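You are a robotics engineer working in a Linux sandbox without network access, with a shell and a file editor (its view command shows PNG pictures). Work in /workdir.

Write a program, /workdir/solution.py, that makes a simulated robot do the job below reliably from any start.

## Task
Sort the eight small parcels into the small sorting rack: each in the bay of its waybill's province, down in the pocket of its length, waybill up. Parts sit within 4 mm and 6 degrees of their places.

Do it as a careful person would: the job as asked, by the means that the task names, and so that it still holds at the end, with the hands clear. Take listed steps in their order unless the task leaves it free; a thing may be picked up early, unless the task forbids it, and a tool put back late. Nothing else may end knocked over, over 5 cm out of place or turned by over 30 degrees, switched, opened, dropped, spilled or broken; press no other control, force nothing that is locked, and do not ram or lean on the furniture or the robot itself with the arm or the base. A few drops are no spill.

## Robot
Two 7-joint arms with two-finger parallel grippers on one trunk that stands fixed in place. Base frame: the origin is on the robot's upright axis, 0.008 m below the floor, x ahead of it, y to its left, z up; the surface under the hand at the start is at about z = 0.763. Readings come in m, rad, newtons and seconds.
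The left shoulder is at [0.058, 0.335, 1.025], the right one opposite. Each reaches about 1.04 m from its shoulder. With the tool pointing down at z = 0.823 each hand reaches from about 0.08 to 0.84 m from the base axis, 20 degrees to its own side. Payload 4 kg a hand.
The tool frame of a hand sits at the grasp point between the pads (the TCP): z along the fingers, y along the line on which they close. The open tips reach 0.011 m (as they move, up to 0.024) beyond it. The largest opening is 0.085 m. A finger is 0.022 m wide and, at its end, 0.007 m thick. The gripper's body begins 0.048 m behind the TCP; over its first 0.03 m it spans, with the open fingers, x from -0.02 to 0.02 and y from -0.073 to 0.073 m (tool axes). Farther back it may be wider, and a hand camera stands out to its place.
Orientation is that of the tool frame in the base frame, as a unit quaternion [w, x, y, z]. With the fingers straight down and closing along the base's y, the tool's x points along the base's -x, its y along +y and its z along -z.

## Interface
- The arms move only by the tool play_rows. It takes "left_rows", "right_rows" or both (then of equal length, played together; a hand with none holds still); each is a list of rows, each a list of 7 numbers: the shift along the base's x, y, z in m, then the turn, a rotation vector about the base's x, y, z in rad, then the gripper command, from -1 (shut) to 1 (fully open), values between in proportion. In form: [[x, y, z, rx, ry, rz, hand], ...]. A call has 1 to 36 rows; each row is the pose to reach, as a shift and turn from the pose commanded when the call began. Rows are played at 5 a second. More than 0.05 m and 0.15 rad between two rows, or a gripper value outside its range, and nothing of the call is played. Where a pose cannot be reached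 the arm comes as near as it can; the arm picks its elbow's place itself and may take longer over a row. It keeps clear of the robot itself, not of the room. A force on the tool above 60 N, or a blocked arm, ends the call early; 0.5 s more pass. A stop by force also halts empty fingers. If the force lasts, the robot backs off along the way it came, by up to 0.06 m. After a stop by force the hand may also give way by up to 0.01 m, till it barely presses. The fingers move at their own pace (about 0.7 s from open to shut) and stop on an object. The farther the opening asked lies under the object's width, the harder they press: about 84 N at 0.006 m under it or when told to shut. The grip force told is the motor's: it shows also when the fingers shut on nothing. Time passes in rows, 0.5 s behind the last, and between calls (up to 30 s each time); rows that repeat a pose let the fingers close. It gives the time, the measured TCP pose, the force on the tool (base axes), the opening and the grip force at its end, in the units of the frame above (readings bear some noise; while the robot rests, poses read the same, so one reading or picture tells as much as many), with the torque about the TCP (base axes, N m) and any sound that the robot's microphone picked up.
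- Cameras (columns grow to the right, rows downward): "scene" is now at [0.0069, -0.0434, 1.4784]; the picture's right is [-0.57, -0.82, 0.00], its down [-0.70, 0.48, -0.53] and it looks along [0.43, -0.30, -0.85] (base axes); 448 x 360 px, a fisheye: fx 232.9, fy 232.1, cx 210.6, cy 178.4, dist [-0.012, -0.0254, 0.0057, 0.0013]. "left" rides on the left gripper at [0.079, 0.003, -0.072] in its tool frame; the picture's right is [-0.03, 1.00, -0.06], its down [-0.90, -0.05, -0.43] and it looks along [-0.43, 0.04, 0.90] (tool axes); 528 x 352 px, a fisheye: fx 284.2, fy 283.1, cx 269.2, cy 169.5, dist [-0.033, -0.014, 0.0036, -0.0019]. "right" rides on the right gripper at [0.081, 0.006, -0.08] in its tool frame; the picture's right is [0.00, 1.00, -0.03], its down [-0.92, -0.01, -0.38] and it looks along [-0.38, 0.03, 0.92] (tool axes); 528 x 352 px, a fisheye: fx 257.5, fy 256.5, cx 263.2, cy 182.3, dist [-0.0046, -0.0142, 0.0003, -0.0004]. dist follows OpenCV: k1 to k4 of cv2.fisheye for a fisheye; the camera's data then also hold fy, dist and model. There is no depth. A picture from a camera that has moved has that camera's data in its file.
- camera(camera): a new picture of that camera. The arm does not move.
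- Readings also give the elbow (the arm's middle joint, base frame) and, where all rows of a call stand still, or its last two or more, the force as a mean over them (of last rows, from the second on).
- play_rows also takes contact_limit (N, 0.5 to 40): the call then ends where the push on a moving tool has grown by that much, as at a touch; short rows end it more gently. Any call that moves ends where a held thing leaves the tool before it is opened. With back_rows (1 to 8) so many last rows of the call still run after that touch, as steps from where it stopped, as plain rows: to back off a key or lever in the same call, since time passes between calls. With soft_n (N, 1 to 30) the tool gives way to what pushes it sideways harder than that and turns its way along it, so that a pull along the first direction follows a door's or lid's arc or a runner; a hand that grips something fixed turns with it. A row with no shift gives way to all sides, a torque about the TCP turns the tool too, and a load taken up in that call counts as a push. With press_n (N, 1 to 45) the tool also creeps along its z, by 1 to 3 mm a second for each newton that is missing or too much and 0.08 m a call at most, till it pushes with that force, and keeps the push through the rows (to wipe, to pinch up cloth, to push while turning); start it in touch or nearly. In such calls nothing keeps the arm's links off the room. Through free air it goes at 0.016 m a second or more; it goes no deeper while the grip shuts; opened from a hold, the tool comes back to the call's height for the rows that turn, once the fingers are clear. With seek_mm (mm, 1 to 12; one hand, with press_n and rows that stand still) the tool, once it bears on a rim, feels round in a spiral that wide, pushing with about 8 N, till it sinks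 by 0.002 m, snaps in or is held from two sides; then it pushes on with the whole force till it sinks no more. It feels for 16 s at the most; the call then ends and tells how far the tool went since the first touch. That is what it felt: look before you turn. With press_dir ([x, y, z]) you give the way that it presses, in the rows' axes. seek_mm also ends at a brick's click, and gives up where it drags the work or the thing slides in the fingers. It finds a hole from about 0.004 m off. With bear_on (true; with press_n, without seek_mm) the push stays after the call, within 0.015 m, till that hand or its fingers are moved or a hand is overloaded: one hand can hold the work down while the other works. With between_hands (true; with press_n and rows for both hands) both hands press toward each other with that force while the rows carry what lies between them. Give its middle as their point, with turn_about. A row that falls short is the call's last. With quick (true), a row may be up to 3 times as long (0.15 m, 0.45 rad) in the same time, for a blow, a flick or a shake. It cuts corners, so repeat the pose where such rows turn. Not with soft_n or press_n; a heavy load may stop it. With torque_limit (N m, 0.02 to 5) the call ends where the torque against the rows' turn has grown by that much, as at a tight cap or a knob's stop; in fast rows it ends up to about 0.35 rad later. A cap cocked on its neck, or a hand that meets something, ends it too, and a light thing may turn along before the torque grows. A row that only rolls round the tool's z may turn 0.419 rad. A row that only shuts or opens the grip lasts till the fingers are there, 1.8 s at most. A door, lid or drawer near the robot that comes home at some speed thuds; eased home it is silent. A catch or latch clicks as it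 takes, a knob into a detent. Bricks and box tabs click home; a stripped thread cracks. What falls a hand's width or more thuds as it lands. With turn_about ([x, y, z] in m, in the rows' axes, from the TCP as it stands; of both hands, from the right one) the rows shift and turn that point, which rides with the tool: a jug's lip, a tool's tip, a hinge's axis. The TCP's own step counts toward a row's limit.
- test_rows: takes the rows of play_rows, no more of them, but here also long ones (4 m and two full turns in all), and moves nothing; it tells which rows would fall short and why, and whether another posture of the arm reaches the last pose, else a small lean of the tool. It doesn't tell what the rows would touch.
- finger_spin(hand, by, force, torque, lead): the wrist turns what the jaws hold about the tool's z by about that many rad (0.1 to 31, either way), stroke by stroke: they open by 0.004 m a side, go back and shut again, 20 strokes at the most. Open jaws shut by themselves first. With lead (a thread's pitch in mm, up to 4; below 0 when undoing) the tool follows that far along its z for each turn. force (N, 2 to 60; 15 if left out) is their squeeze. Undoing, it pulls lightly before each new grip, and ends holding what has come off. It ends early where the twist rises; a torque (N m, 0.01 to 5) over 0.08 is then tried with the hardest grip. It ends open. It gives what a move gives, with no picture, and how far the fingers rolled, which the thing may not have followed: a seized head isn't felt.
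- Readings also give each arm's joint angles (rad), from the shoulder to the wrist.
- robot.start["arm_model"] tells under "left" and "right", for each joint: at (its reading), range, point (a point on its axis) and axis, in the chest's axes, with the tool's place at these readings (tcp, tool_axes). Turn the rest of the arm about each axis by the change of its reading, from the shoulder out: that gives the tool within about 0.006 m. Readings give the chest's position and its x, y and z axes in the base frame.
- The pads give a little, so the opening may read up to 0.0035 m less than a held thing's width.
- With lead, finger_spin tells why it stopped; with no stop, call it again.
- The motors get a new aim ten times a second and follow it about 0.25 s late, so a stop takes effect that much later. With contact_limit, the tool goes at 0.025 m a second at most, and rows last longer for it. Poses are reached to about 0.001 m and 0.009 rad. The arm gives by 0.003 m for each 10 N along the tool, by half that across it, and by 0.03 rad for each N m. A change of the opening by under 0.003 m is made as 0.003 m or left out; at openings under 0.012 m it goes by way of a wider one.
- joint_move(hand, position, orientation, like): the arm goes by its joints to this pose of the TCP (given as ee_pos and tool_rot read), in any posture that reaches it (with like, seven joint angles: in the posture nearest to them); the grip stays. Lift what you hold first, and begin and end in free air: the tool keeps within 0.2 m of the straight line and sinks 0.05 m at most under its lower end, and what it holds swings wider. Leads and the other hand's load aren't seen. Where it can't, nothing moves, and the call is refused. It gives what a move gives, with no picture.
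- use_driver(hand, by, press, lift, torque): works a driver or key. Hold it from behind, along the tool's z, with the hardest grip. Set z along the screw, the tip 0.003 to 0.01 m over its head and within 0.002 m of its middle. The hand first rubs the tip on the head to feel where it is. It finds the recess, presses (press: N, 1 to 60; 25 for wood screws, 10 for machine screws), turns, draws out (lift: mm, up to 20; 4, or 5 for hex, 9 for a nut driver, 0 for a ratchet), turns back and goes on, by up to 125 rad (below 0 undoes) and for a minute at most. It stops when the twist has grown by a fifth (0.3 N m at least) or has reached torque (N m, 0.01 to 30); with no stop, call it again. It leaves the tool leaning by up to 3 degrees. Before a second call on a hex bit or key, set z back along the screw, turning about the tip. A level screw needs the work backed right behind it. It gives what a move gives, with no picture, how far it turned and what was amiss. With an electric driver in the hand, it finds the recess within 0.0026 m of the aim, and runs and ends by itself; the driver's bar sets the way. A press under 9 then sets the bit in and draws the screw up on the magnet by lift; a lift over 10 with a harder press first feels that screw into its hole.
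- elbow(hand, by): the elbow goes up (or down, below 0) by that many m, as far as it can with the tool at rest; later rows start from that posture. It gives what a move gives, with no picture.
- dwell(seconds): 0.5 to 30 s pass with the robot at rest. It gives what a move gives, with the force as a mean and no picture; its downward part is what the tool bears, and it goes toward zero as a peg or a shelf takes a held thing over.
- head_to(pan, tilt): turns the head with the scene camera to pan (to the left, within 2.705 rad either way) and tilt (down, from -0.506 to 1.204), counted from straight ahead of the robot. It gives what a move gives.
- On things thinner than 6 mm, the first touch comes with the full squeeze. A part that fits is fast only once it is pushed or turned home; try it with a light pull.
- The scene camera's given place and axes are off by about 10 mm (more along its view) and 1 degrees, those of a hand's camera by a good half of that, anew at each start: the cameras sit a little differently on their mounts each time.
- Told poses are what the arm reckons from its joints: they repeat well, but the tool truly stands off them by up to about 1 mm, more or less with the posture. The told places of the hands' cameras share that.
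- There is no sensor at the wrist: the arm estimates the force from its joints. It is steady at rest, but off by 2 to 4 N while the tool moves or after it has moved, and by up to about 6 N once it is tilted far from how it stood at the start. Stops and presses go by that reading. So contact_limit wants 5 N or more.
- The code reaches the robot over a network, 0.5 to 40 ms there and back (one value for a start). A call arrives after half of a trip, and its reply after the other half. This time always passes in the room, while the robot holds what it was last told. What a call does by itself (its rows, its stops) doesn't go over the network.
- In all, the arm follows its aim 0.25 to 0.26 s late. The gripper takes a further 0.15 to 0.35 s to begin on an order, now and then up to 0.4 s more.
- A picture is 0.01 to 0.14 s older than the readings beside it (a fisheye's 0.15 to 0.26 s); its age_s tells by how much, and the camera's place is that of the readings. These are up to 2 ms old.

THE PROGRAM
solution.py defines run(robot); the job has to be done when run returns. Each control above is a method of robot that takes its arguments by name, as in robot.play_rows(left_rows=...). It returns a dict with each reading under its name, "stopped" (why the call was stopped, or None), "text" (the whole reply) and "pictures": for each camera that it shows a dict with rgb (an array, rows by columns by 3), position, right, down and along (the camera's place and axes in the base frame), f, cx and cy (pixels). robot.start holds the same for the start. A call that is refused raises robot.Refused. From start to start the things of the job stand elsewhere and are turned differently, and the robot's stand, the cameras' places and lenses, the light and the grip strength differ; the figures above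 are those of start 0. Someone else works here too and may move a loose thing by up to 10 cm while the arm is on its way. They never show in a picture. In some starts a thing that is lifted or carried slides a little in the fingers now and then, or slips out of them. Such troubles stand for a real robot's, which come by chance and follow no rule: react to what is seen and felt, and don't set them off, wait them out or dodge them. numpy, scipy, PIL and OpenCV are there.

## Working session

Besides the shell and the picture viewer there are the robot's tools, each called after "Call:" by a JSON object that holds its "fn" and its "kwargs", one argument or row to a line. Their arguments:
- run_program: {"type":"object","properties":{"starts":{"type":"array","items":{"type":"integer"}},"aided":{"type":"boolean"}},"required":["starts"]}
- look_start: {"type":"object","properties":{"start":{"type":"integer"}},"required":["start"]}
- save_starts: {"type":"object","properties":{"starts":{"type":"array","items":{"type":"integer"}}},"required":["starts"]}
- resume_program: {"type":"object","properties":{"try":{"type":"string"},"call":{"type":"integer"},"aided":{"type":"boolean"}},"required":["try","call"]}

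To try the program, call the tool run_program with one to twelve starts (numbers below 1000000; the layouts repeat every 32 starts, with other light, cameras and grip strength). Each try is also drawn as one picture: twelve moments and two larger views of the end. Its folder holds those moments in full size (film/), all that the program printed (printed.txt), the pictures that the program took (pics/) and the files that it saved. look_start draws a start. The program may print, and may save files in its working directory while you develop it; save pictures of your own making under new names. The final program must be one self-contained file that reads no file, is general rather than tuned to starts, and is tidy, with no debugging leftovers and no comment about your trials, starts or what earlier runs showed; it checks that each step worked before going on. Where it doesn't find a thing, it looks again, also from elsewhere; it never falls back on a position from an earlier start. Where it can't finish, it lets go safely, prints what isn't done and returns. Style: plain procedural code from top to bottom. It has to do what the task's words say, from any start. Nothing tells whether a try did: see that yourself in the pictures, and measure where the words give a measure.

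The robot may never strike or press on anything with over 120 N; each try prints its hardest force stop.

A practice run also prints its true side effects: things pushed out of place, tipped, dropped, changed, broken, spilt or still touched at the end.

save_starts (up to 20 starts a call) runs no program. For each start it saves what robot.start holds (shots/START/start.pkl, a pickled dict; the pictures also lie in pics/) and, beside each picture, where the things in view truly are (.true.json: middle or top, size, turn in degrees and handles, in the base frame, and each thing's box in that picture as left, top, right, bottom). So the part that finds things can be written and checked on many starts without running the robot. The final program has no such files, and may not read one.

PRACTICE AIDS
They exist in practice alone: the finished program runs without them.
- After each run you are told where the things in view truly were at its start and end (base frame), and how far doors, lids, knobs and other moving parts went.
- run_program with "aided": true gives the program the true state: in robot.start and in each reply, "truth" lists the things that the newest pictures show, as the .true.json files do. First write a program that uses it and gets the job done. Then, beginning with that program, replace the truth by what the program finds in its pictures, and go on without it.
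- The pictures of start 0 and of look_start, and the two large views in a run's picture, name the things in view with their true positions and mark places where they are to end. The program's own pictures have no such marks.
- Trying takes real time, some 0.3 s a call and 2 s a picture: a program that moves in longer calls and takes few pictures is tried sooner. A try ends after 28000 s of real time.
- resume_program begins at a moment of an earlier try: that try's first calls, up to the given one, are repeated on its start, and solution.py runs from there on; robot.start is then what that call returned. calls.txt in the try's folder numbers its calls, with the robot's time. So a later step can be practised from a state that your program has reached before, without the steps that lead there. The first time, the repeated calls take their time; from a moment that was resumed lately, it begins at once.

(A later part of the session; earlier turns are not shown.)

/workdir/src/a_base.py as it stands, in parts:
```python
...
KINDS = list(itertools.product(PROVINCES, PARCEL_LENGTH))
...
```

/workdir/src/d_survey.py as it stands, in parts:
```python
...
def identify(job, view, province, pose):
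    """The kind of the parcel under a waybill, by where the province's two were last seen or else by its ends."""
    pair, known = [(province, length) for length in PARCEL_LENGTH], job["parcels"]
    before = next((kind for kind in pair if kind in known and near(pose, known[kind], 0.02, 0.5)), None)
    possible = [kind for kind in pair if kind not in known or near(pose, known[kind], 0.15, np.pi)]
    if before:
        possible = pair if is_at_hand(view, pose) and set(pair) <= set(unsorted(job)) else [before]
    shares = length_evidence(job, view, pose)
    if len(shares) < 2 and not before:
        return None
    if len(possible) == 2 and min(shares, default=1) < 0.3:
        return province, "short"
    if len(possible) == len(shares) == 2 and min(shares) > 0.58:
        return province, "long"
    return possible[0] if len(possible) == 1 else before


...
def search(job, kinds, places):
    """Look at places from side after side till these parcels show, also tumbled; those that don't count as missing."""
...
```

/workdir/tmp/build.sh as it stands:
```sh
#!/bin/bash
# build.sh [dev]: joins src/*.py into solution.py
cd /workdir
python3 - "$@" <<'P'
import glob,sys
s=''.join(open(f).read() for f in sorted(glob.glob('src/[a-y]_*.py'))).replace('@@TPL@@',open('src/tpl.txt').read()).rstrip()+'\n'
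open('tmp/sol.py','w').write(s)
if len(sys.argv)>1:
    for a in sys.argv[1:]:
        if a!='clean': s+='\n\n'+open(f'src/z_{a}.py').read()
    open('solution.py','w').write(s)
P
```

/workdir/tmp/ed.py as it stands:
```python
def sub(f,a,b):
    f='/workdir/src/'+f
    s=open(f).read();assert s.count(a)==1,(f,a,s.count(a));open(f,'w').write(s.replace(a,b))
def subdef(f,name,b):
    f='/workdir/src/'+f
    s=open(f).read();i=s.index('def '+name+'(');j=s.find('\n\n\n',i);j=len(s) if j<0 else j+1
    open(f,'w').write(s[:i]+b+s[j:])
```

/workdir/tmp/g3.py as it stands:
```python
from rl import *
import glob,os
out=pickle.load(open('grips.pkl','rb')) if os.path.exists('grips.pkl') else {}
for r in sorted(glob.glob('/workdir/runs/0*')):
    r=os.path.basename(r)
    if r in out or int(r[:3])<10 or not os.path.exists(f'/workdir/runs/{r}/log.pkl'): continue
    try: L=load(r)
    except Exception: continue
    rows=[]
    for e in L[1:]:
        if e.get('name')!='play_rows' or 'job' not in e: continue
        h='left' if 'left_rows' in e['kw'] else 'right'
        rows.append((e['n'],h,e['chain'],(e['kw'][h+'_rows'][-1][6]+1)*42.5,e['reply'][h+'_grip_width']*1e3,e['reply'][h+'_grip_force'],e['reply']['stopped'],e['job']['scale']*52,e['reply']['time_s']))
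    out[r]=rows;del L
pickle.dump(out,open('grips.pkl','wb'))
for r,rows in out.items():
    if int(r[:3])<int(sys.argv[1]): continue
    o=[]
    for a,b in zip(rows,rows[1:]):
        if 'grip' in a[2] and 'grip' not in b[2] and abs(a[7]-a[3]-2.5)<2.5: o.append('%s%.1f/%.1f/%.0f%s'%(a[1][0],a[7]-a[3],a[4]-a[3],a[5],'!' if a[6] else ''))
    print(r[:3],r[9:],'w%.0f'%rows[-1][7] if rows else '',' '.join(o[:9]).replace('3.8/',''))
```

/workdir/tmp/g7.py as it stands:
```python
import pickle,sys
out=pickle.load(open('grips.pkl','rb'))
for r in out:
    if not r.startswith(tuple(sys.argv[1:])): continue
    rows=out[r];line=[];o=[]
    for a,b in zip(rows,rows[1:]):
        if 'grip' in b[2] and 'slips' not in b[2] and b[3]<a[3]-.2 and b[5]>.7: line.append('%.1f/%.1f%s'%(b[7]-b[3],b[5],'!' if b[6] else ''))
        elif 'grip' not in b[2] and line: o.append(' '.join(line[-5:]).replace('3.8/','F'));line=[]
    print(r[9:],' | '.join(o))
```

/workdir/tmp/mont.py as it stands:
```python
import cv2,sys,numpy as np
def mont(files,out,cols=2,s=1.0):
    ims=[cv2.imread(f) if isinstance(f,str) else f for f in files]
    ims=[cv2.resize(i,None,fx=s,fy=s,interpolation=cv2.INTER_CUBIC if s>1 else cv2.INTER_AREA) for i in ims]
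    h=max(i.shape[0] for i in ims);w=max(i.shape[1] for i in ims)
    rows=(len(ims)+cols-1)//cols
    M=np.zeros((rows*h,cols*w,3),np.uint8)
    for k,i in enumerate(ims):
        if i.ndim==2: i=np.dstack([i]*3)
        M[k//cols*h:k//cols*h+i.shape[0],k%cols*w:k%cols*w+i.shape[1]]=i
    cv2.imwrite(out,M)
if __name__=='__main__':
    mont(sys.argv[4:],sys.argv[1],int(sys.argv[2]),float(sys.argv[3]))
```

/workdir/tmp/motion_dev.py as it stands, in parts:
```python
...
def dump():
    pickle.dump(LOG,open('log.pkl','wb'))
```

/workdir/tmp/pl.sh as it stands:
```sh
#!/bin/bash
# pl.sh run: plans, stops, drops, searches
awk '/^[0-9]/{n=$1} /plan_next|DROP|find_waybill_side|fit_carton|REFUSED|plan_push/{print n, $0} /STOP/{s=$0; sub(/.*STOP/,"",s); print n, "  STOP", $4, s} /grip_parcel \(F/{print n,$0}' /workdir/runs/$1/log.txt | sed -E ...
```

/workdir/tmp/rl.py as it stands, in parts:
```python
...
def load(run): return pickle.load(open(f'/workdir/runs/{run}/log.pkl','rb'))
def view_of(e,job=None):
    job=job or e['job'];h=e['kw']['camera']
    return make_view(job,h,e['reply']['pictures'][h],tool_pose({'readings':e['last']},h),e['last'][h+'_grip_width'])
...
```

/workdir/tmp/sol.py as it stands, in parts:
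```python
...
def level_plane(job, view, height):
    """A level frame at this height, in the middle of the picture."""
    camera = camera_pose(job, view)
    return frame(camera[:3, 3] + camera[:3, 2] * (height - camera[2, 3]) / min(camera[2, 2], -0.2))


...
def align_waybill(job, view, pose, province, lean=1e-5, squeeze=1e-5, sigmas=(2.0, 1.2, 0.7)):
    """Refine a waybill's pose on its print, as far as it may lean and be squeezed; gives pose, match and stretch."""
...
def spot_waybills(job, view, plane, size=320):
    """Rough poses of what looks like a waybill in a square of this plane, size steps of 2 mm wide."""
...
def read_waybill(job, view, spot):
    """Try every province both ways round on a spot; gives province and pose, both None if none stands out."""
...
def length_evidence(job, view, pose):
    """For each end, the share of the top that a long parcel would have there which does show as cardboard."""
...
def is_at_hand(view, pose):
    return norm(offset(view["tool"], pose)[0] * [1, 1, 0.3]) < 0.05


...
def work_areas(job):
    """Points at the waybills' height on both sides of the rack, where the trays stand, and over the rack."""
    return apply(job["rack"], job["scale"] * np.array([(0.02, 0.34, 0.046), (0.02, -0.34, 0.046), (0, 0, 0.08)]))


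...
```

Call:
{"fn": "run_program", "kwargs": {
  "starts": [152,153,154,155,156,157,158,159,160,161,162,163]
}}

```text
start 152: the program ran to its end; ended at 419 s after 204 calls; force stops 0; side effects: none; picture: runs/046_start152/film.png
truly, at the start (base frame, m): long small parcel middle [0.558, -0.424, 0.775], turned -36.0 degrees; short small parcel middle [0.516, 0.272, 0.778], turned -131.0 degrees; short small parcel middle [0.672, -0.415, 0.776], turned -35.0 degrees; long small parcel middle [0.665, 0.293, 0.773], turned 61.0 degrees; short small parcel middle [0.674, 0.194, 0.779], turned 150.0 degrees; long small parcel middle [0.536, 0.163, 0.774], turned 111.0 degrees; long small parcel middle [0.696, -0.505, 0.776], turned 151.0 degrees; short small parcel middle [0.524, -0.534, 0.777], turned 91.0 degrees; grey post tray middle [0.617, -0.468, 0.759], turned 99.0 degrees; small sorting rack middle [0.603, -0.09, 0.787], turned -82.0 degrees
truly, at the end (base frame, m): long small parcel middle [0.693, -0.117, 0.827], turned -82.0 degrees; short small parcel middle [0.522, -0.061, 0.787], turned -82.0 degrees; short small parcel middle [0.668, -0.041, 0.828], turned -82.0 degrees; long small parcel middle [0.546, -0.138, 0.782], turned 98.0 degrees; short small parcel middle [0.543, -0.214, 0.788], turned 98.0 degrees; long small parcel middle [0.673, 0.035, 0.826], turned 98.0 degrees; long small parcel middle [0.525, 0.014, 0.785], turned 98.0 degrees; short small parcel middle [0.69, -0.193, 0.829], turned 98.0 degrees; grey post tray middle [0.617, -0.468, 0.759], turned 99.0 degrees; green post tray middle [0.614, 0.235, 0.759], turned 102.0 degrees
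All eight parcels are in their pockets.

start 153: the program ran to its end; ended at 452 s after 204 calls; force stops 0; side effects: none; picture: runs/046_start153/film.png
truly, at the start (base frame, m): long small parcel middle [0.632, -0.444, 0.769], turned -74.0 degrees; short small parcel middle [0.76, 0.271, 0.772], turned 85.0 degrees; short small parcel middle [0.638, -0.344, 0.77], turned -86.0 degrees; long small parcel middle [0.766, 0.186, 0.767], turned 85.0 degrees; short small parcel middle [0.782, -0.447, 0.773], turned 89.0 degrees; long small parcel middle [0.633, 0.298, 0.768], turned 95.0 degrees; long small parcel middle [0.764, -0.372, 0.77], turned -79.0 degrees; short small parcel middle [0.624, 0.202, 0.771], turned -128.0 degrees; small sorting rack middle [0.639, -0.059, 0.783], turned -95.0 degrees; green post tray middle [0.694, -0.412, 0.751], turned -88.0 degrees
truly, at the end (base frame, m): long small parcel middle [0.727, -0.11, 0.825], turned -96.0 degrees; short small parcel middle [0.561, -0.009, 0.783], turned 85.0 degrees; short small parcel middle [0.719, -0.023, 0.826], turned -96.0 degrees; long small parcel middle [0.569, -0.094, 0.778], turned 84.0 degrees; short small parcel middle [0.545, -0.173, 0.784], turned 85.0 degrees; long small parcel middle [0.742, 0.054, 0.824], turned 84.0 degrees; long small parcel middle [0.584, 0.069, 0.781], turned -95.0 degrees; short small parcel middle [0.705, -0.189, 0.827], turned -96.0 degrees; green post tray middle [0.694, -0.412, 0.751], turned -88.0 degrees
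All eight parcels are in their pockets.

start 154: the program ran to its end; ended at 415 s after 200 calls; force stops 0; side effects: none; picture: runs/046_start154/film.png
truly, at the start (base frame, m): long small parcel middle [0.594, -0.289, 0.781], turned 92.0 degrees; short small parcel middle [0.699, 0.513, 0.784], turned -17.0 degrees; short small parcel middle [0.723, -0.274, 0.782], turned 33.0 degrees; long small parcel middle [0.726, 0.423, 0.778], turned 126.0 degrees; short small parcel middle [0.593, -0.191, 0.785], turned -171.0 degrees; long small parcel middle [0.727, -0.18, 0.779], turned 92.0 degrees; long small parcel middle [0.53, 0.449, 0.782], turned 122.0 degrees; short small parcel middle [0.609, 0.362, 0.783], turned 20.0 degrees; small sorting rack middle [0.657, 0.075, 0.794], turned -86.0 degrees; green post tray middle [0.661, -0.232, 0.763], turned -85.0 degrees
truly, at the end (base frame, m): long small parcel middle [0.75, 0.039, 0.836], turned 94.0 degrees; short small parcel middle [0.572, 0.111, 0.794], turned -86.0 degrees; short small parcel middle [0.73, 0.123, 0.837], turned 94.0 degrees; long small parcel middle [0.593, 0.03, 0.789], turned 94.0 degrees; short small parcel middle [0.582, -0.051, 0.795], turned 94.0 degrees; long small parcel middle [0.741, 0.202, 0.835], turned 93.0 degrees; long small parcel middle [0.582, 0.192, 0.792], turned 94.0 degrees; short small parcel middle [0.741, -0.042, 0.838], turned 94.0 degrees; grey post tray middle [0.64, 0.436, 0.763], turned -58.0 degrees; green post tray middle [0.661, -0.232, 0.763], turned -85.0 degrees
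All eight parcels are in their pockets.

start 155: the program ran to its end; ended at 380 s after 191 calls; force stops 0; side effects: none; picture: runs/046_start155/film.png
truly, at the start (base frame, m): long small parcel middle [0.514, 0.393, 0.77], turned 102.0 degrees; short small parcel middle [0.657, 0.375, 0.773], turned 54.0 degrees; short small parcel middle [0.543, -0.314, 0.771], turned 49.0 degrees; long small parcel middle [0.585, -0.407, 0.768], turned 100.0 degrees; short small parcel middle [0.536, 0.304, 0.774], turned 92.0 degrees; long small parcel middle [0.679, 0.284, 0.769], turned 77.0 degrees; long small parcel middle [0.661, -0.239, 0.771], turned -67.0 degrees; short small parcel middle [0.695, -0.331, 0.772], turned -97.0 degrees; small sorting rack middle [0.6, 0.035, 0.784], turned -86.0 degrees; grey post tray middle [0.6, 0.339, 0.752], turned -90.0 degrees; green post tray middle [0.63, -0.32, 0.752], turned -62.0 degrees
truly, at the end (base frame, m): long small parcel middle [0.697, -0.001, 0.827], turned 94.0 degrees; short small parcel middle [0.513, 0.072, 0.784], turned 94.0 degrees; short small parcel middle [0.675, 0.085, 0.828], turned 95.0 degrees; long small parcel middle [0.535, -0.013, 0.779], turned 94.0 degrees; short small parcel middle [0.526, -0.095, 0.785], turned 94.0 degrees; long small parcel middle [0.684, 0.167, 0.826], turned 94.0 degrees; long small parcel middle [0.524, 0.155, 0.782], turned -86.0 degrees; short small parcel middle [0.687, -0.083, 0.829], turned -86.0 degrees; grey post tray middle [0.6, 0.339, 0.752], turned -90.0 degrees; green post tray middle [0.63, -0.322, 0.752], turned -62.0 degrees
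All eight parcels are in their pockets.

start 156: the program ran to its end; ended at 465 s after 209 calls; force stops 0; side effects: none; picture: runs/046_start156/film.png
truly, at the start (base frame, m): long small parcel middle [0.782, 0.348, 0.771], turned -106.0 degrees; short small parcel middle [0.789, 0.273, 0.774], turned -107.0 degrees; short small parcel middle [0.667, -0.322, 0.772], turned -52.0 degrees; long small parcel middle [0.525, -0.311, 0.769], turned -81.0 degrees; short small parcel middle [0.648, 0.374, 0.776], turned 79.0 degrees; long small parcel middle [0.638, 0.272, 0.77], turned -104.0 degrees; long small parcel middle [0.677, -0.425, 0.772], turned -102.0 degrees; short small parcel middle [0.525, -0.402, 0.773], turned -103.0 degrees; small sorting rack middle [0.62, -0.044, 0.786], turned -94.0 degrees; grey post tray middle [0.608, -0.374, 0.753], turned -85.0 degrees; green post tray middle [0.707, 0.327, 0.753], turned -92.0 degrees
truly, at the end (base frame, m): long small parcel middle [0.711, -0.096, 0.829], turned -95.0 degrees; short small parcel middle [0.539, 0.007, 0.786], turned -95.0 degrees; short small parcel middle [0.703, -0.006, 0.83], turned -95.0 degrees; long small parcel middle [0.548, -0.083, 0.78], turned -95.0 degrees; short small parcel middle [0.525, -0.165, 0.787], turned 86.0 degrees; long small parcel middle [0.725, 0.075, 0.828], turned -95.0 degrees; long small parcel middle [0.56, 0.088, 0.784], turned -95.0 degrees; short small parcel middle [0.689, -0.177, 0.831], turned -94.0 degrees; grey post tray middle [0.608, -0.374, 0.753], turned -85.0 degrees; green post tray middle [0.707, 0.327, 0.753], turned -92.0 degrees
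All eight parcels are in their pockets.

start 157: the program ran to its end; ended at 460 s after 249 calls; force stops 0; side effects: none; picture: runs/046_start157/film.png
truly, at the start (base frame, m): long small parcel middle [0.563, -0.388, 0.776], turned 83.0 degrees; short small parcel middle [0.559, -0.271, 0.778], turned 0.0 degrees; short small parcel middle [0.696, -0.367, 0.777], turned -2.0 degrees; long small parcel middle [0.7, -0.266, 0.774], turned -87.0 degrees; short small parcel middle [0.606, 0.308, 0.779], turned 132.0 degrees; long small parcel middle [0.456, 0.298, 0.775], turned -67.0 degrees; long small parcel middle [0.648, 0.244, 0.777], turned -68.0 degrees; short small parcel middle [0.511, 0.217, 0.777], turned 169.0 degrees; grey post tray middle [0.562, 0.261, 0.76], turned -76.0 degrees; small sorting rack middle [0.58, -0.034, 0.788], turned -85.0 degrees; green post tray middle [0.632, -0.32, 0.76], turned -83.0 degrees
truly, at the end (base frame, m): long small parcel middle [0.666, -0.066, 0.826], turned 95.0 degrees; short small parcel middle [0.502, -0.001, 0.788], turned -86.0 degrees; short small parcel middle [0.647, 0.01, 0.827], turned -85.0 degrees; long small parcel middle [0.523, -0.077, 0.783], turned -85.0 degrees; short small parcel middle [0.515, -0.152, 0.789], turned 95.0 degrees; long small parcel middle [0.655, 0.085, 0.825], turned -85.0 degrees; long small parcel middle [0.509, 0.072, 0.786], turned -85.0 degrees; short small parcel middle [0.659, -0.14, 0.828], turned -85.0 degrees; grey post tray middle [0.562, 0.261, 0.76], turned -76.0 degrees; green post tray middle [0.632, -0.32, 0.76], turned -83.0 degrees
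All eight parcels are in their pockets.

start 158: the program ran to its end; ended at 483 s after 274 calls; force stops 0; side effects: none; picture: runs/046_start158/film.png
truly, at the start (base frame, m): long small parcel middle [0.676, -0.527, 0.784], turned -70.0 degrees; short small parcel middle [0.552, -0.553, 0.787], turned -79.0 degrees; short small parcel middle [0.673, -0.43, 0.785], turned -83.0 degrees; long small parcel middle [0.576, 0.133, 0.782], turned 94.0 degrees; short small parcel middle [0.717, 0.131, 0.788], turned 100.0 degrees; long small parcel middle [0.537, -0.457, 0.783], turned -104.0 degrees; long small parcel middle [0.716, 0.237, 0.785], turned -82.0 degrees; short small parcel middle [0.575, 0.235, 0.786], turned 57.0 degrees; small sorting rack middle [0.616, -0.138, 0.798], turned -93.0 degrees; grey post tray middle [0.599, -0.497, 0.766], turned -83.0 degrees; green post tray middle [0.64, 0.189, 0.766], turned -84.0 degrees
truly, at the end (base frame, m): long small parcel middle [0.708, -0.187, 0.842], turned -94.0 degrees; short small parcel middle [0.535, -0.089, 0.798], turned -93.0 degrees; short small parcel middle [0.698, -0.099, 0.843], turned -93.0 degrees; long small parcel middle [0.545, -0.178, 0.793], turned 86.0 degrees; short small parcel middle [0.524, -0.26, 0.799], turned 87.0 degrees; long small parcel middle [0.72, -0.015, 0.841], turned -94.0 degrees; long small parcel middle [0.554, -0.007, 0.796], turned -93.0 degrees; short small parcel middle [0.69, -0.272, 0.844], turned 87.0 degrees; grey post tray middle [0.599, -0.497, 0.766], turned -83.0 degrees; green post tray middle [0.64, 0.189, 0.766], turned -84.0 degrees
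All eight parcels are in their pockets.

start 159: the program ran to its end; ended at 453 s after 255 calls; force stops 0; side effects: none; picture: runs/046_start159/film.png
truly, at the start (base frame, m): long small parcel middle [0.509, 0.428, 0.786], turned 119.0 degrees; short small parcel middle [0.666, -0.332, 0.789], turned -76.0 degrees; short small parcel middle [0.502, -0.223, 0.787], turned -89.0 degrees; long small parcel middle [0.531, -0.306, 0.783], turned -88.0 degrees; short small parcel middle [0.509, 0.337, 0.79], turned -45.0 degrees; long small parcel middle [0.671, -0.23, 0.784], turned 88.0 degrees; long small parcel middle [0.685, 0.35, 0.787], turned -87.0 degrees; short small parcel middle [0.647, 0.446, 0.788], turned -133.0 degrees; grey post tray middle [0.586, 0.384, 0.767], turned -80.0 degrees; small sorting rack middle [0.576, 0.06, 0.8], turned -81.0 degrees
truly, at the end (base frame, m): long small parcel middle [0.676, 0.032, 0.844], turned 99.0 degrees; short small parcel middle [0.485, 0.091, 0.8], turned -80.0 degrees; short small parcel middle [0.647, 0.116, 0.845], turned -81.0 degrees; long small parcel middle [0.515, 0.006, 0.795], turned -81.0 degrees; short small parcel middle [0.513, -0.08, 0.801], turned -80.0 degrees; long small parcel middle [0.649, 0.202, 0.843], turned 99.0 degrees; long small parcel middle [0.487, 0.174, 0.798], turned -81.0 degrees; short small parcel middle [0.674, -0.053, 0.846], turned -81.0 degrees; grey post tray middle [0.586, 0.384, 0.767], turned -80.0 degrees; green post tray middle [0.61, -0.272, 0.767], turned -90.0 degrees
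All eight parcels are in their pockets.

start 160: the program ran to its end; ended at 397 s after 191 calls; force stops 0; side effects: none; picture: runs/046_start160/film.png
truly, at the start (base frame, m): long small parcel middle [0.619, 0.13, 0.788], turned 93.0 degrees; short small parcel middle [0.578, -0.559, 0.792], turned -131.0 degrees; short small parcel middle [0.761, 0.123, 0.79], turned -140.0 degrees; long small parcel middle [0.604, -0.444, 0.786], turned 99.0 degrees; short small parcel middle [0.755, -0.476, 0.793], turned -169.0 degrees; long small parcel middle [0.731, -0.57, 0.787], turned 101.0 degrees; long small parcel middle [0.761, 0.222, 0.79], turned -102.0 degrees; short small parcel middle [0.618, 0.261, 0.791], turned -87.0 degrees; small sorting rack middle [0.662, -0.158, 0.803], turned -92.0 degrees; green post tray middle [0.693, 0.175, 0.77], turned -104.0 degrees
truly, at the end (base frame, m): long small parcel middle [0.757, -0.205, 0.847], turned 89.0 degrees; short small parcel middle [0.576, -0.111, 0.803], turned -91.0 degrees; short small parcel middle [0.743, -0.115, 0.848], turned -92.0 degrees; long small parcel middle [0.592, -0.201, 0.797], turned 89.0 degrees; short small parcel middle [0.572, -0.284, 0.804], turned -91.0 degrees; long small parcel middle [0.761, -0.032, 0.846], turned 88.0 degrees; long small parcel middle [0.595, -0.028, 0.8], turned -92.0 degrees; short small parcel middle [0.738, -0.291, 0.849], turned -92.0 degrees; grey post tray middle [0.667, -0.514, 0.77], turned -97.0 degrees
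All eight parcels are in their pockets.

start 161: the program ran to its end; ended at 447 s after 252 calls; force stops 0; side effects: none; picture: runs/046_start161/film.png
truly, at the start (base frame, m): long small parcel middle [0.61, -0.223, 0.781], turned -70.0 degrees; short small parcel middle [0.617, -0.314, 0.784], turned 77.0 degrees; short small parcel middle [0.775, -0.192, 0.782], turned -103.0 degrees; long small parcel middle [0.78, -0.315, 0.779], turned 121.0 degrees; short small parcel middle [0.675, 0.378, 0.785], turned 34.0 degrees; long small parcel middle [0.649, 0.482, 0.78], turned 118.0 degrees; long small parcel middle [0.531, 0.376, 0.782], turned -77.0 degrees; short small parcel middle [0.492, 0.49, 0.783], turned -111.0 degrees; grey post tray middle [0.697, -0.268, 0.766], turned 104.0 degrees; small sorting rack middle [0.621, 0.049, 0.793], turned -76.0 degrees
truly, at the end (base frame, m): long small parcel middle [0.711, 0.03, 0.832], turned -76.0 degrees; short small parcel middle [0.538, 0.069, 0.793], turned 104.0 degrees; short small parcel middle [0.679, 0.103, 0.833], turned -76.0 degrees; long small parcel middle [0.57, -0.004, 0.789], turned 104.0 degrees; short small parcel middle [0.575, -0.078, 0.794], turned 104.0 degrees; long small parcel middle [0.676, 0.179, 0.831], turned 104.0 degrees; long small parcel middle [0.534, 0.143, 0.791], turned -76.0 degrees; short small parcel middle [0.716, -0.044, 0.834], turned -77.0 degrees; green post tray middle [0.587, 0.439, 0.766], turned 92.0 degrees; grey post tray middle [0.697, -0.268, 0.766], turned 104.0 degrees
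All eight parcels are in their pockets.

start 162: the program ran to its end; ended at 395 s after 193 calls; force stops 0; side effects: none; picture: runs/046_start162/film.png
truly, at the start (base frame, m): long small parcel middle [0.587, 0.345, 0.775], turned 58.0 degrees; short small parcel middle [0.541, 0.266, 0.778], turned -152.0 degrees; short small parcel middle [0.767, -0.376, 0.776], turned 61.0 degrees; long small parcel middle [0.744, -0.289, 0.773], turned -86.0 degrees; short small parcel middle [0.74, 0.318, 0.779], turned -145.0 degrees; long small parcel middle [0.59, -0.402, 0.774], turned -69.0 degrees; long small parcel middle [0.732, 0.215, 0.776], turned -95.0 degrees; short small parcel middle [0.573, -0.311, 0.777], turned -91.0 degrees; small sorting rack middle [0.611, -0.04, 0.788], turned -90.0 degrees; grey post tray middle [0.649, 0.289, 0.757], turned -101.0 degrees; green post tray middle [0.671, -0.341, 0.757], turned -84.0 degrees
truly, at the end (base frame, m): long small parcel middle [0.701, -0.083, 0.829], turned 90.0 degrees; short small parcel middle [0.531, 0.002, 0.788], turned -90.0 degrees; short small parcel middle [0.688, 0.001, 0.83], turned 89.0 degrees; long small parcel middle [0.546, -0.08, 0.783], turned -90.0 degrees; short small parcel middle [0.531, -0.159, 0.789], turned -90.0 degrees; long small parcel middle [0.703, 0.08, 0.828], turned -91.0 degrees; long small parcel middle [0.546, 0.08, 0.786], turned -90.0 degrees; short small parcel middle [0.687, -0.16, 0.831], turned -90.0 degrees; grey post tray middle [0.649, 0.288, 0.757], turned -101.0 degrees; green post tray middle [0.671, -0.342, 0.757], turned -84.0 degrees
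All eight parcels are in their pockets.

start 163: the program ran to its end; ended at 446 s after 217 calls; force stops 0; side effects: none; picture: runs/046_start163/film.png
truly, at the start (base frame, m): long small parcel middle [0.684, 0.228, 0.779], turned -94.0 degrees; short small parcel middle [0.704, 0.32, 0.783], turned 65.0 degrees; short small parcel middle [0.55, -0.356, 0.781], turned 88.0 degrees; long small parcel middle [0.575, 0.349, 0.777], turned -140.0 degrees; short small parcel middle [0.527, 0.262, 0.784], turned -111.0 degrees; long small parcel middle [0.531, -0.44, 0.778], turned -84.0 degrees; long small parcel middle [0.682, -0.368, 0.781], turned -95.0 degrees; short small parcel middle [0.656, -0.465, 0.782], turned 157.0 degrees; green post tray middle [0.599, -0.412, 0.761], turned -101.0 degrees; small sorting rack middle [0.634, -0.054, 0.794], turned -111.0 degrees; grey post tray middle [0.632, 0.311, 0.761], turned -99.0 degrees
truly, at the end (base frame, m): long small parcel middle [0.709, -0.129, 0.838], turned -111.0 degrees; short small parcel middle [0.57, 0.018, 0.794], turned 69.0 degrees; short small parcel middle [0.724, -0.041, 0.839], turned 69.0 degrees; long small parcel middle [0.552, -0.071, 0.788], turned -111.0 degrees; short small parcel middle [0.508, -0.143, 0.795], turned -110.0 degrees; long small parcel middle [0.769, 0.033, 0.837], turned -111.0 degrees; long small parcel middle [0.614, 0.092, 0.792], turned -111.0 degrees; short small parcel middle [0.663, -0.202, 0.84], turned 69.0 degrees; green post tray middle [0.599, -0.412, 0.761], turned -101.0 degrees; grey post tray middle [0.632, 0.311, 0.761], turned -99.0 degrees
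All eight parcels are in their pockets.
```

```bash
cd /workdir/tmp && df -h /workdir | tail -1 && python3 g3.py 99 && python3 g7.py 046 | cut -c1-220; for r in ../runs/046_*; do echo "$(basename $r) $(./pl.sh $(basename $r) | grep -v 'lower_into_pocket.*contact' | tr '\n' ';' | cut -c1-300)"; done
```

```text
/dev/vda        252G  9.2G   72G  12% /
152 0.1/2.0 0.5/3.0 F10.3 | F9.0 | F8.4 | F8.5 | F9.0 | F9.1 | F9.0 | F8.5
153 0.7/2.8 F7.2 | F8.5 | F9.0 | F6.9 | F8.9 | F8.8 | F8.3 | F7.0
154 0.6/2.8 F10.8 | F10.2 | F12.0 | F9.9 | F10.9 | F12.0 | F11.5 | F10.1
155 0.6/3.4 F11.3 | F9.4 | F11.9 | F14.2 | F9.1 | F9.9 | F10.2 | F10.8
156 0.4/3.1 F9.2 | F7.6 | F11.7 | F12.4 | F11.6 | F11.7 | F8.5 | F12.1
157 0.1/1.6 0.9/4.6 | 0.9/4.1 | 0.6/2.8 | 0.1/2.5 | 0.9/4.8 | -0.0/2.7 | 0.1/2.4 | 0.9/4.5
158 0.7/2.4 | 0.7/1.7 0.4/1.2 1.3/3.9 | 0.7/2.0 0.4/1.1 1.3/3.6 | 0.7/2.8 | 0.4/1.8 1.3/4.2 | 0.7/2.7 | 0.7/3.5 | 0.4/1.4 0.4/0.8 0.7/3.9
159 0.5/2.7 | 0.1/1.4 1.1/2.6 | 0.1/2.2 1.1/3.0 | 0.5/2.4 | 0.2/1.3 1.1/2.7 | 0.1/1.5 1.1/3.1 | 0.1/2.1 1.1/3.1 | 0.1/1.1 1.1/3.0
160 0.5/2.7 F12.8 | F13.6 | F14.6 | F14.7 | F13.8 | F13.6 | F14.6 | F15.3
161 0.4/2.0 0.6/3.7 | 0.4/2.1 1.2/3.6 | 0.4/2.3 | 0.6/4.8 | 0.4/2.0 0.9/3.7 | 0.4/1.8 0.9/3.7 | 0.4/2.4 | 0.9/4.3
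162 0.8/3.8 F12.0 | F11.8 | F13.3 | F11.4 | F9.7 | F12.5 | F12.0 | F12.1
163 0.4/6.1 F28.8 | F27.0 | F33.8 | F27.1 | F25.8 | F32.2 | F26.5 | F35.1 | F31.9 | F26.9
046_start152 176 None;201 None;
046_start153 167 None;199 None;
046_start154 197 None;
046_start155 188 None;
046_start156 150 None;166 HENs left -1.21 gap 0.0045 grip [0 0 12] parcel [789 273 800 -17 0 0] pick [-17 20 0] place [-5 20 0];203 None;
046_start157 246 None;
046_start158 239 ZHEs left -1.83 grip [20 0 -5] parcel [576 235 812 146 0 0] pick [-34 43 0] place [-3 43 0];271 None;
046_start159 252 None;
046_start160 188 None;
046_start161 249 None;
046_start162 190 None;
046_start163 106 STOP move<carry<transfer<sort_parcels  4  the held thing left the tool;120 STOP move<carry<transfer<sort_parcels  4  the held thing left the tool;195 JIAl right -0.87 grip [-27 0 0] parcel [533 -441 800 6 0 0] pick [6 29 0] place [-21 29 0];214 None;
```

```bash
cd /workdir/tmp && cat > m1.py <<'P'
from rl import *
for r in sys.argv[1:]:
    L=load(r);prev=None;o=[]
    for e in L[1:]:
        if 'job' not in e or 'tray_places' not in e['job']: continue
        miss=' '.join(k[0][:3]+k[1][0] for k in KINDS if k not in e['job']['parcels'])
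        if e['name']=='camera' and ('reach_for' in e['chain'] or 'search' in e['chain']) and miss!=prev: o.append(f"{e['n']}:[{miss}]");prev=miss
    print(r,' '.join(o))
    for e in L[1:]:
        if e['name']=='camera' and e['chain']=='look_at<sort_parcels':
            job=e['job'];v=view_of(e);s=''
            for spot in spot_waybills(job,v,level_plane(job,v,work_areas(job)[0][2])):
                pr,p=read_waybill(job,v,spot)
                if pr: s+=' %s(%d,%d)%s'%(pr[:3],p[0,3]*1e3,p[1,3]*1e3,np.round(length_evidence(job,v,p),1))
            print('  ',e['n'],s)
    del L
P
python3 m1.py 046_start152 046_start153 046_start156 045_start140 045_start147
```

```text
046_start152 44:[ZHEs] 185:[]
   39  HEN(515,273)[0. 0.] SHA(672,194)[0. 0.] SHA(664,293)[1.  0.9] JIA(535,164)[0.8 1. ]
   42  HEN(696,-505)[1. 1.] ZHE(558,-424)[1.  0.9] JIA(672,-415)[0. 0.]
046_start153 44:[SHAs] 184:[] 203:[SHAs]
   39  ZHE(624,202)[0.1 0. ] SHA(765,185)[1. 1.] HEN(760,270)[0. 0.] JIA(632,297)[0.8 1. ]
   42  HEN(764,-372)[1. 1.] SHA(781,-447)[0.6] JIA(637,-344)[0. 0.] ZHE(631,-444)[1.  0.9]
046_start156 44:[ZHEl HENs] 155:[ZHEl HENs SHAs] 158:[ZHEl HENs] 169:[] 208:[SHAs]
   39  ZHE(782,348)[1.] SHA(648,374)[0. 0.] JIA(638,272)[1. 1.] HEN(789,273)[0.1]
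   42  ZHE(524,-401)[0.  0.3] HEN(676,-425)[1. 1.] SHA(525,-310)[1.  0.9] JIA(667,-322)[0.  0.2]
045_start140 45:[JIAl] 186:[]
   40  HEN(507,353)[1. 1.] SHA(642,463)[0.9 0.9] SHA(633,361)[0.3 0. ] ZHE(518,460)[0. 0.]
   43  HEN(735,-197)[0. 0.] JIA(588,-336)[0. 0.] JIA(586,-246)[0.3 1. ] ZHE(744,-323)[1. 1.]
045_start147 44:[SHAl] 188:[] 207:[HENl]
   39  HEN(674,186)[1. 1.] HEN(649,106)[0.5 0. ] ZHE(499,211)[0. 0.] SHA(490,105)[1.]
   42  ZHE(455,-457)[1.  0.8] JIA(603,-540)[1. 1.] SHA(614,-451)[0. 0.] JIA(462,-557)[0. 0.]
```

```bash
cd /workdir/tmp && cat > m2.py <<'P'
from rl import *
import glob,os
rows=[]
for r in sorted(glob.glob('/workdir/runs/04[156]_*')):
    r=os.path.basename(r);L=[e for e in load(r)[1:] if 'job' in e];picks={}
    for a,b in zip(L,L[1:]):
        if 'reach_for' in a['chain'] and 'grip' in b['chain']:
            for k in set(a['job']['parcels'])-set(b['job']['parcels']): picks.setdefault(k,(a['n'],a['job']['parcels'][k]))
    for e in L:
        if e['name']!='camera' or not ('reach_for' in e['chain'] or 'look_at<s' in e['chain'] and 'survey' not in e['chain']): continue
        job=e['job'];v=view_of(e)
        for k,(n,p) in picks.items():
            if e['n']>n: continue
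            q,m,_=align_waybill(job,v,p,k[0])
            if m>.72: rows.append((r,e['n'],k,is_at_hand(v,q),'reach_for' in e['chain'],length_evidence(job,v,q)))
    del L
pickle.dump(rows,open('len.pkl','wb'))
P
timeout 550 python3 m2.py; cat > m3.py <<'P'
import pickle,numpy as np,collections
rows=pickle.load(open('len.pkl','rb'))
for hand in (True,False):
  for ln in ('long','short'):
    R=[r for r in rows if r[3]==hand and r[2][1]==ln]
    print('hand' if hand else 'far',ln,len(R),collections.Counter(len(r[5]) for r in R))
    two=np.array([sorted(r[5]) for r in R if len(r[5])==2]);one=np.array([r[5][0] for r in R if len(r[5])==1])
    b=np.r_[np.arange(0,1,.1),1.01]
    print('   min',np.histogram(two[:,0],b)[0],'max',np.histogram(two[:,1],b)[0],'one',np.histogram(one,b)[0])
    if ln=='long': print('   ',[(r[0][9:],r[1],np.round(r[5],2).tolist()) for r in R if r[5] and min(r[5])<.4][:14])
    else: print('   ',[(r[0][9:],r[1],np.round(r[5],2).tolist()) for r in R if len(r[5])==2 and (min(r[5])>.2 or max(r[5])>.8)][:14])
P
python3 m3.py
```

```text
hand long 432 Counter({2: 256, 1: 176})
   min [  0   0   0   0   0   4  11  27  60 154] max [  0   0   0   0   0   0   0   0   6 250] one [  0   0   0   0   0   0   0   1   2 173]
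    []
hand short 435 Counter({2: 231, 1: 204})
   min [231   0   0   0   0   0   0   0   0   0] max [210  12   4   0   0   3   0   0   1   1] one [203   0   0   0   0   1   0   0   0   0]
    [('131', 158, [0.0, 0.89]), ('131', 160, [0.0, 0.99])]
far long 610 Counter({2: 419, 1: 182, 0: 9})
   min [  0   0   1   2   1   4   7  25  74 305] max [  0   0   0   0   0   0   0   0   3 416] one [  0   0   0   0   2   0   2   1   2 175]
    [('140', 43, [0.32, 1.0]), ('140', 184, [0.27, 1.0]), ('152', 126, [1.0, 0.39])]
far short 315 Counter({2: 242, 1: 72, 0: 1})
   min [233   6   1   1   0   0   0   0   1   0] max [173  19  12   6   3   3   5   1   3  17] one [54  3  1  4  1  2  1  1  0  5]
    [('128', 166, [0.0, 1.0]), ('131', 140, [0.03, 0.93]), ('131', 142, [0.03, 0.97]), ('131', 144, [0.03, 0.98]), ('135', 42, [0.93, 0.0]), ('135', 120, [0.96, 0.05]), ('135', 122, [0.97, 0.03]), ('136', 67, [0.0, 0.99]), ('136', 139, [0.0, 0.88]), ('136', 141, [0.0, 0.98]), ('145', 121, [0.96, 0.01]), ('145', 123, [0.99, 0.01]), ('147', 44, [1.0, 0.22]), ('149', 48, [0.84, 0.0])]
```

```bash
cd /workdir/tmp && python3 - <<'P'
from ed import *
sub('d_survey.py','min(shares, default=1) < 0.3:','min(shares, default=1) < 0.18:')
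P
cd .. && tmp/build.sh clean && awk 'length>120{print FILENAME": "FNR}' solution.py; wc solution.py; python3 - <<'P'
import ast,re,collections
src=open('/workdir/solution.py').read();t=ast.parse(src)
loads=collections.Counter(n.id for n in ast.walk(t) if isinstance(n,ast.Name) and isinstance(n.ctx,ast.Load))
for n in t.body:
    names=[n.name] if isinstance(n,ast.FunctionDef) else [a.asname or a.name for a in n.names] if isinstance(n,(ast.Import,ast.ImportFrom)) else [x.id for x in ast.walk(n) if isinstance(x,ast.Name) and isinstance(x.ctx,ast.Store)]
    for x in names:
        if not loads[x]: print('unused',x)
import builtins
glob={x.id for n in t.body if not isinstance(n,ast.FunctionDef) for x in ast.walk(n) if isinstance(x,ast.Name) and isinstance(x.ctx,ast.Store)}|{n.name for n in t.body if isinstance(n,ast.FunctionDef)}|{a.asname or a.name for n in t.body if isinstance(n,(ast.Import,ast.ImportFrom)) for a in n.names}|set(dir(builtins))
for f in t.body:
    if isinstance(f,ast.FunctionDef):
        st={x.id for x in ast.walk(f) if isinstance(x,ast.Name) and isinstance(x.ctx,ast.Store)}|{x.arg for x in ast.walk(f) if isinstance(x,ast.arg)}|{x.name for x in ast.walk(f) if isinstance(x,ast.FunctionDef) and x is not f}
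        ld={x.id for x in ast.walk(f) if isinstance(x,ast.Name) and isinstance(x.ctx,ast.Load)}
        if st-ld-{'_'}: print(f.name,'unused locals',st-ld-{'_'})
        if ld-st-glob: print(f.name,'undefined',ld-st-glob)
print([l for l in src.split('\n') if re.search(r'open\(|print\(|truth|pickle',l)])
P
grep -n "#" solution.py | grep -v -- "-----" | cut -c1-170
```

```text
 1315  8336 68508 solution.py
unused run
run undefined {'trouble'}
['            print("Stopped:", trouble)', '    print("Not sorted: " + ", ".join(left) if left else "All eight parcels are in their pockets.")']
29:ROWS = ((-ROW_DEPTH, 0.016), (0.0, 0.060))  # front edge and floor height of each step
44:ARM_REACH = (0.26, 0.728)  # from the shoulder to the wrist, folded and stretched
45:WRIST_LENGTH = 0.31  # from the wrist to the TCP
46:ARM_DOUBT = (0.0005, 0.001)  # how far a hand may be shifted and turned from its reading
49:SOFT_CARTON = 0.00014  # how far a carton that counts as soft gives for each newton
50:LIGHT_SQUEEZE, FIRM_SQUEEZE = 0.0013, 0.0038  # how far the fingers are sent under the parcel's width
56:# The hand's yaw and tilt, and the camera's distance, for a look from above and from four sides.
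61:# The waybills' print: one 70 x 42 picture for each province, 1 mm a pixel, ink from 0 to 7.
534:    # A waybill looks much the same when it leans to the opposite side of the line of sight.
1209:            # Caught on a rim, the parcel tips toward the side on which there is room.
1247:    # The lean that the camera sees in the waybill while it lies at rest is taken out of what it sees in the fingers.
```

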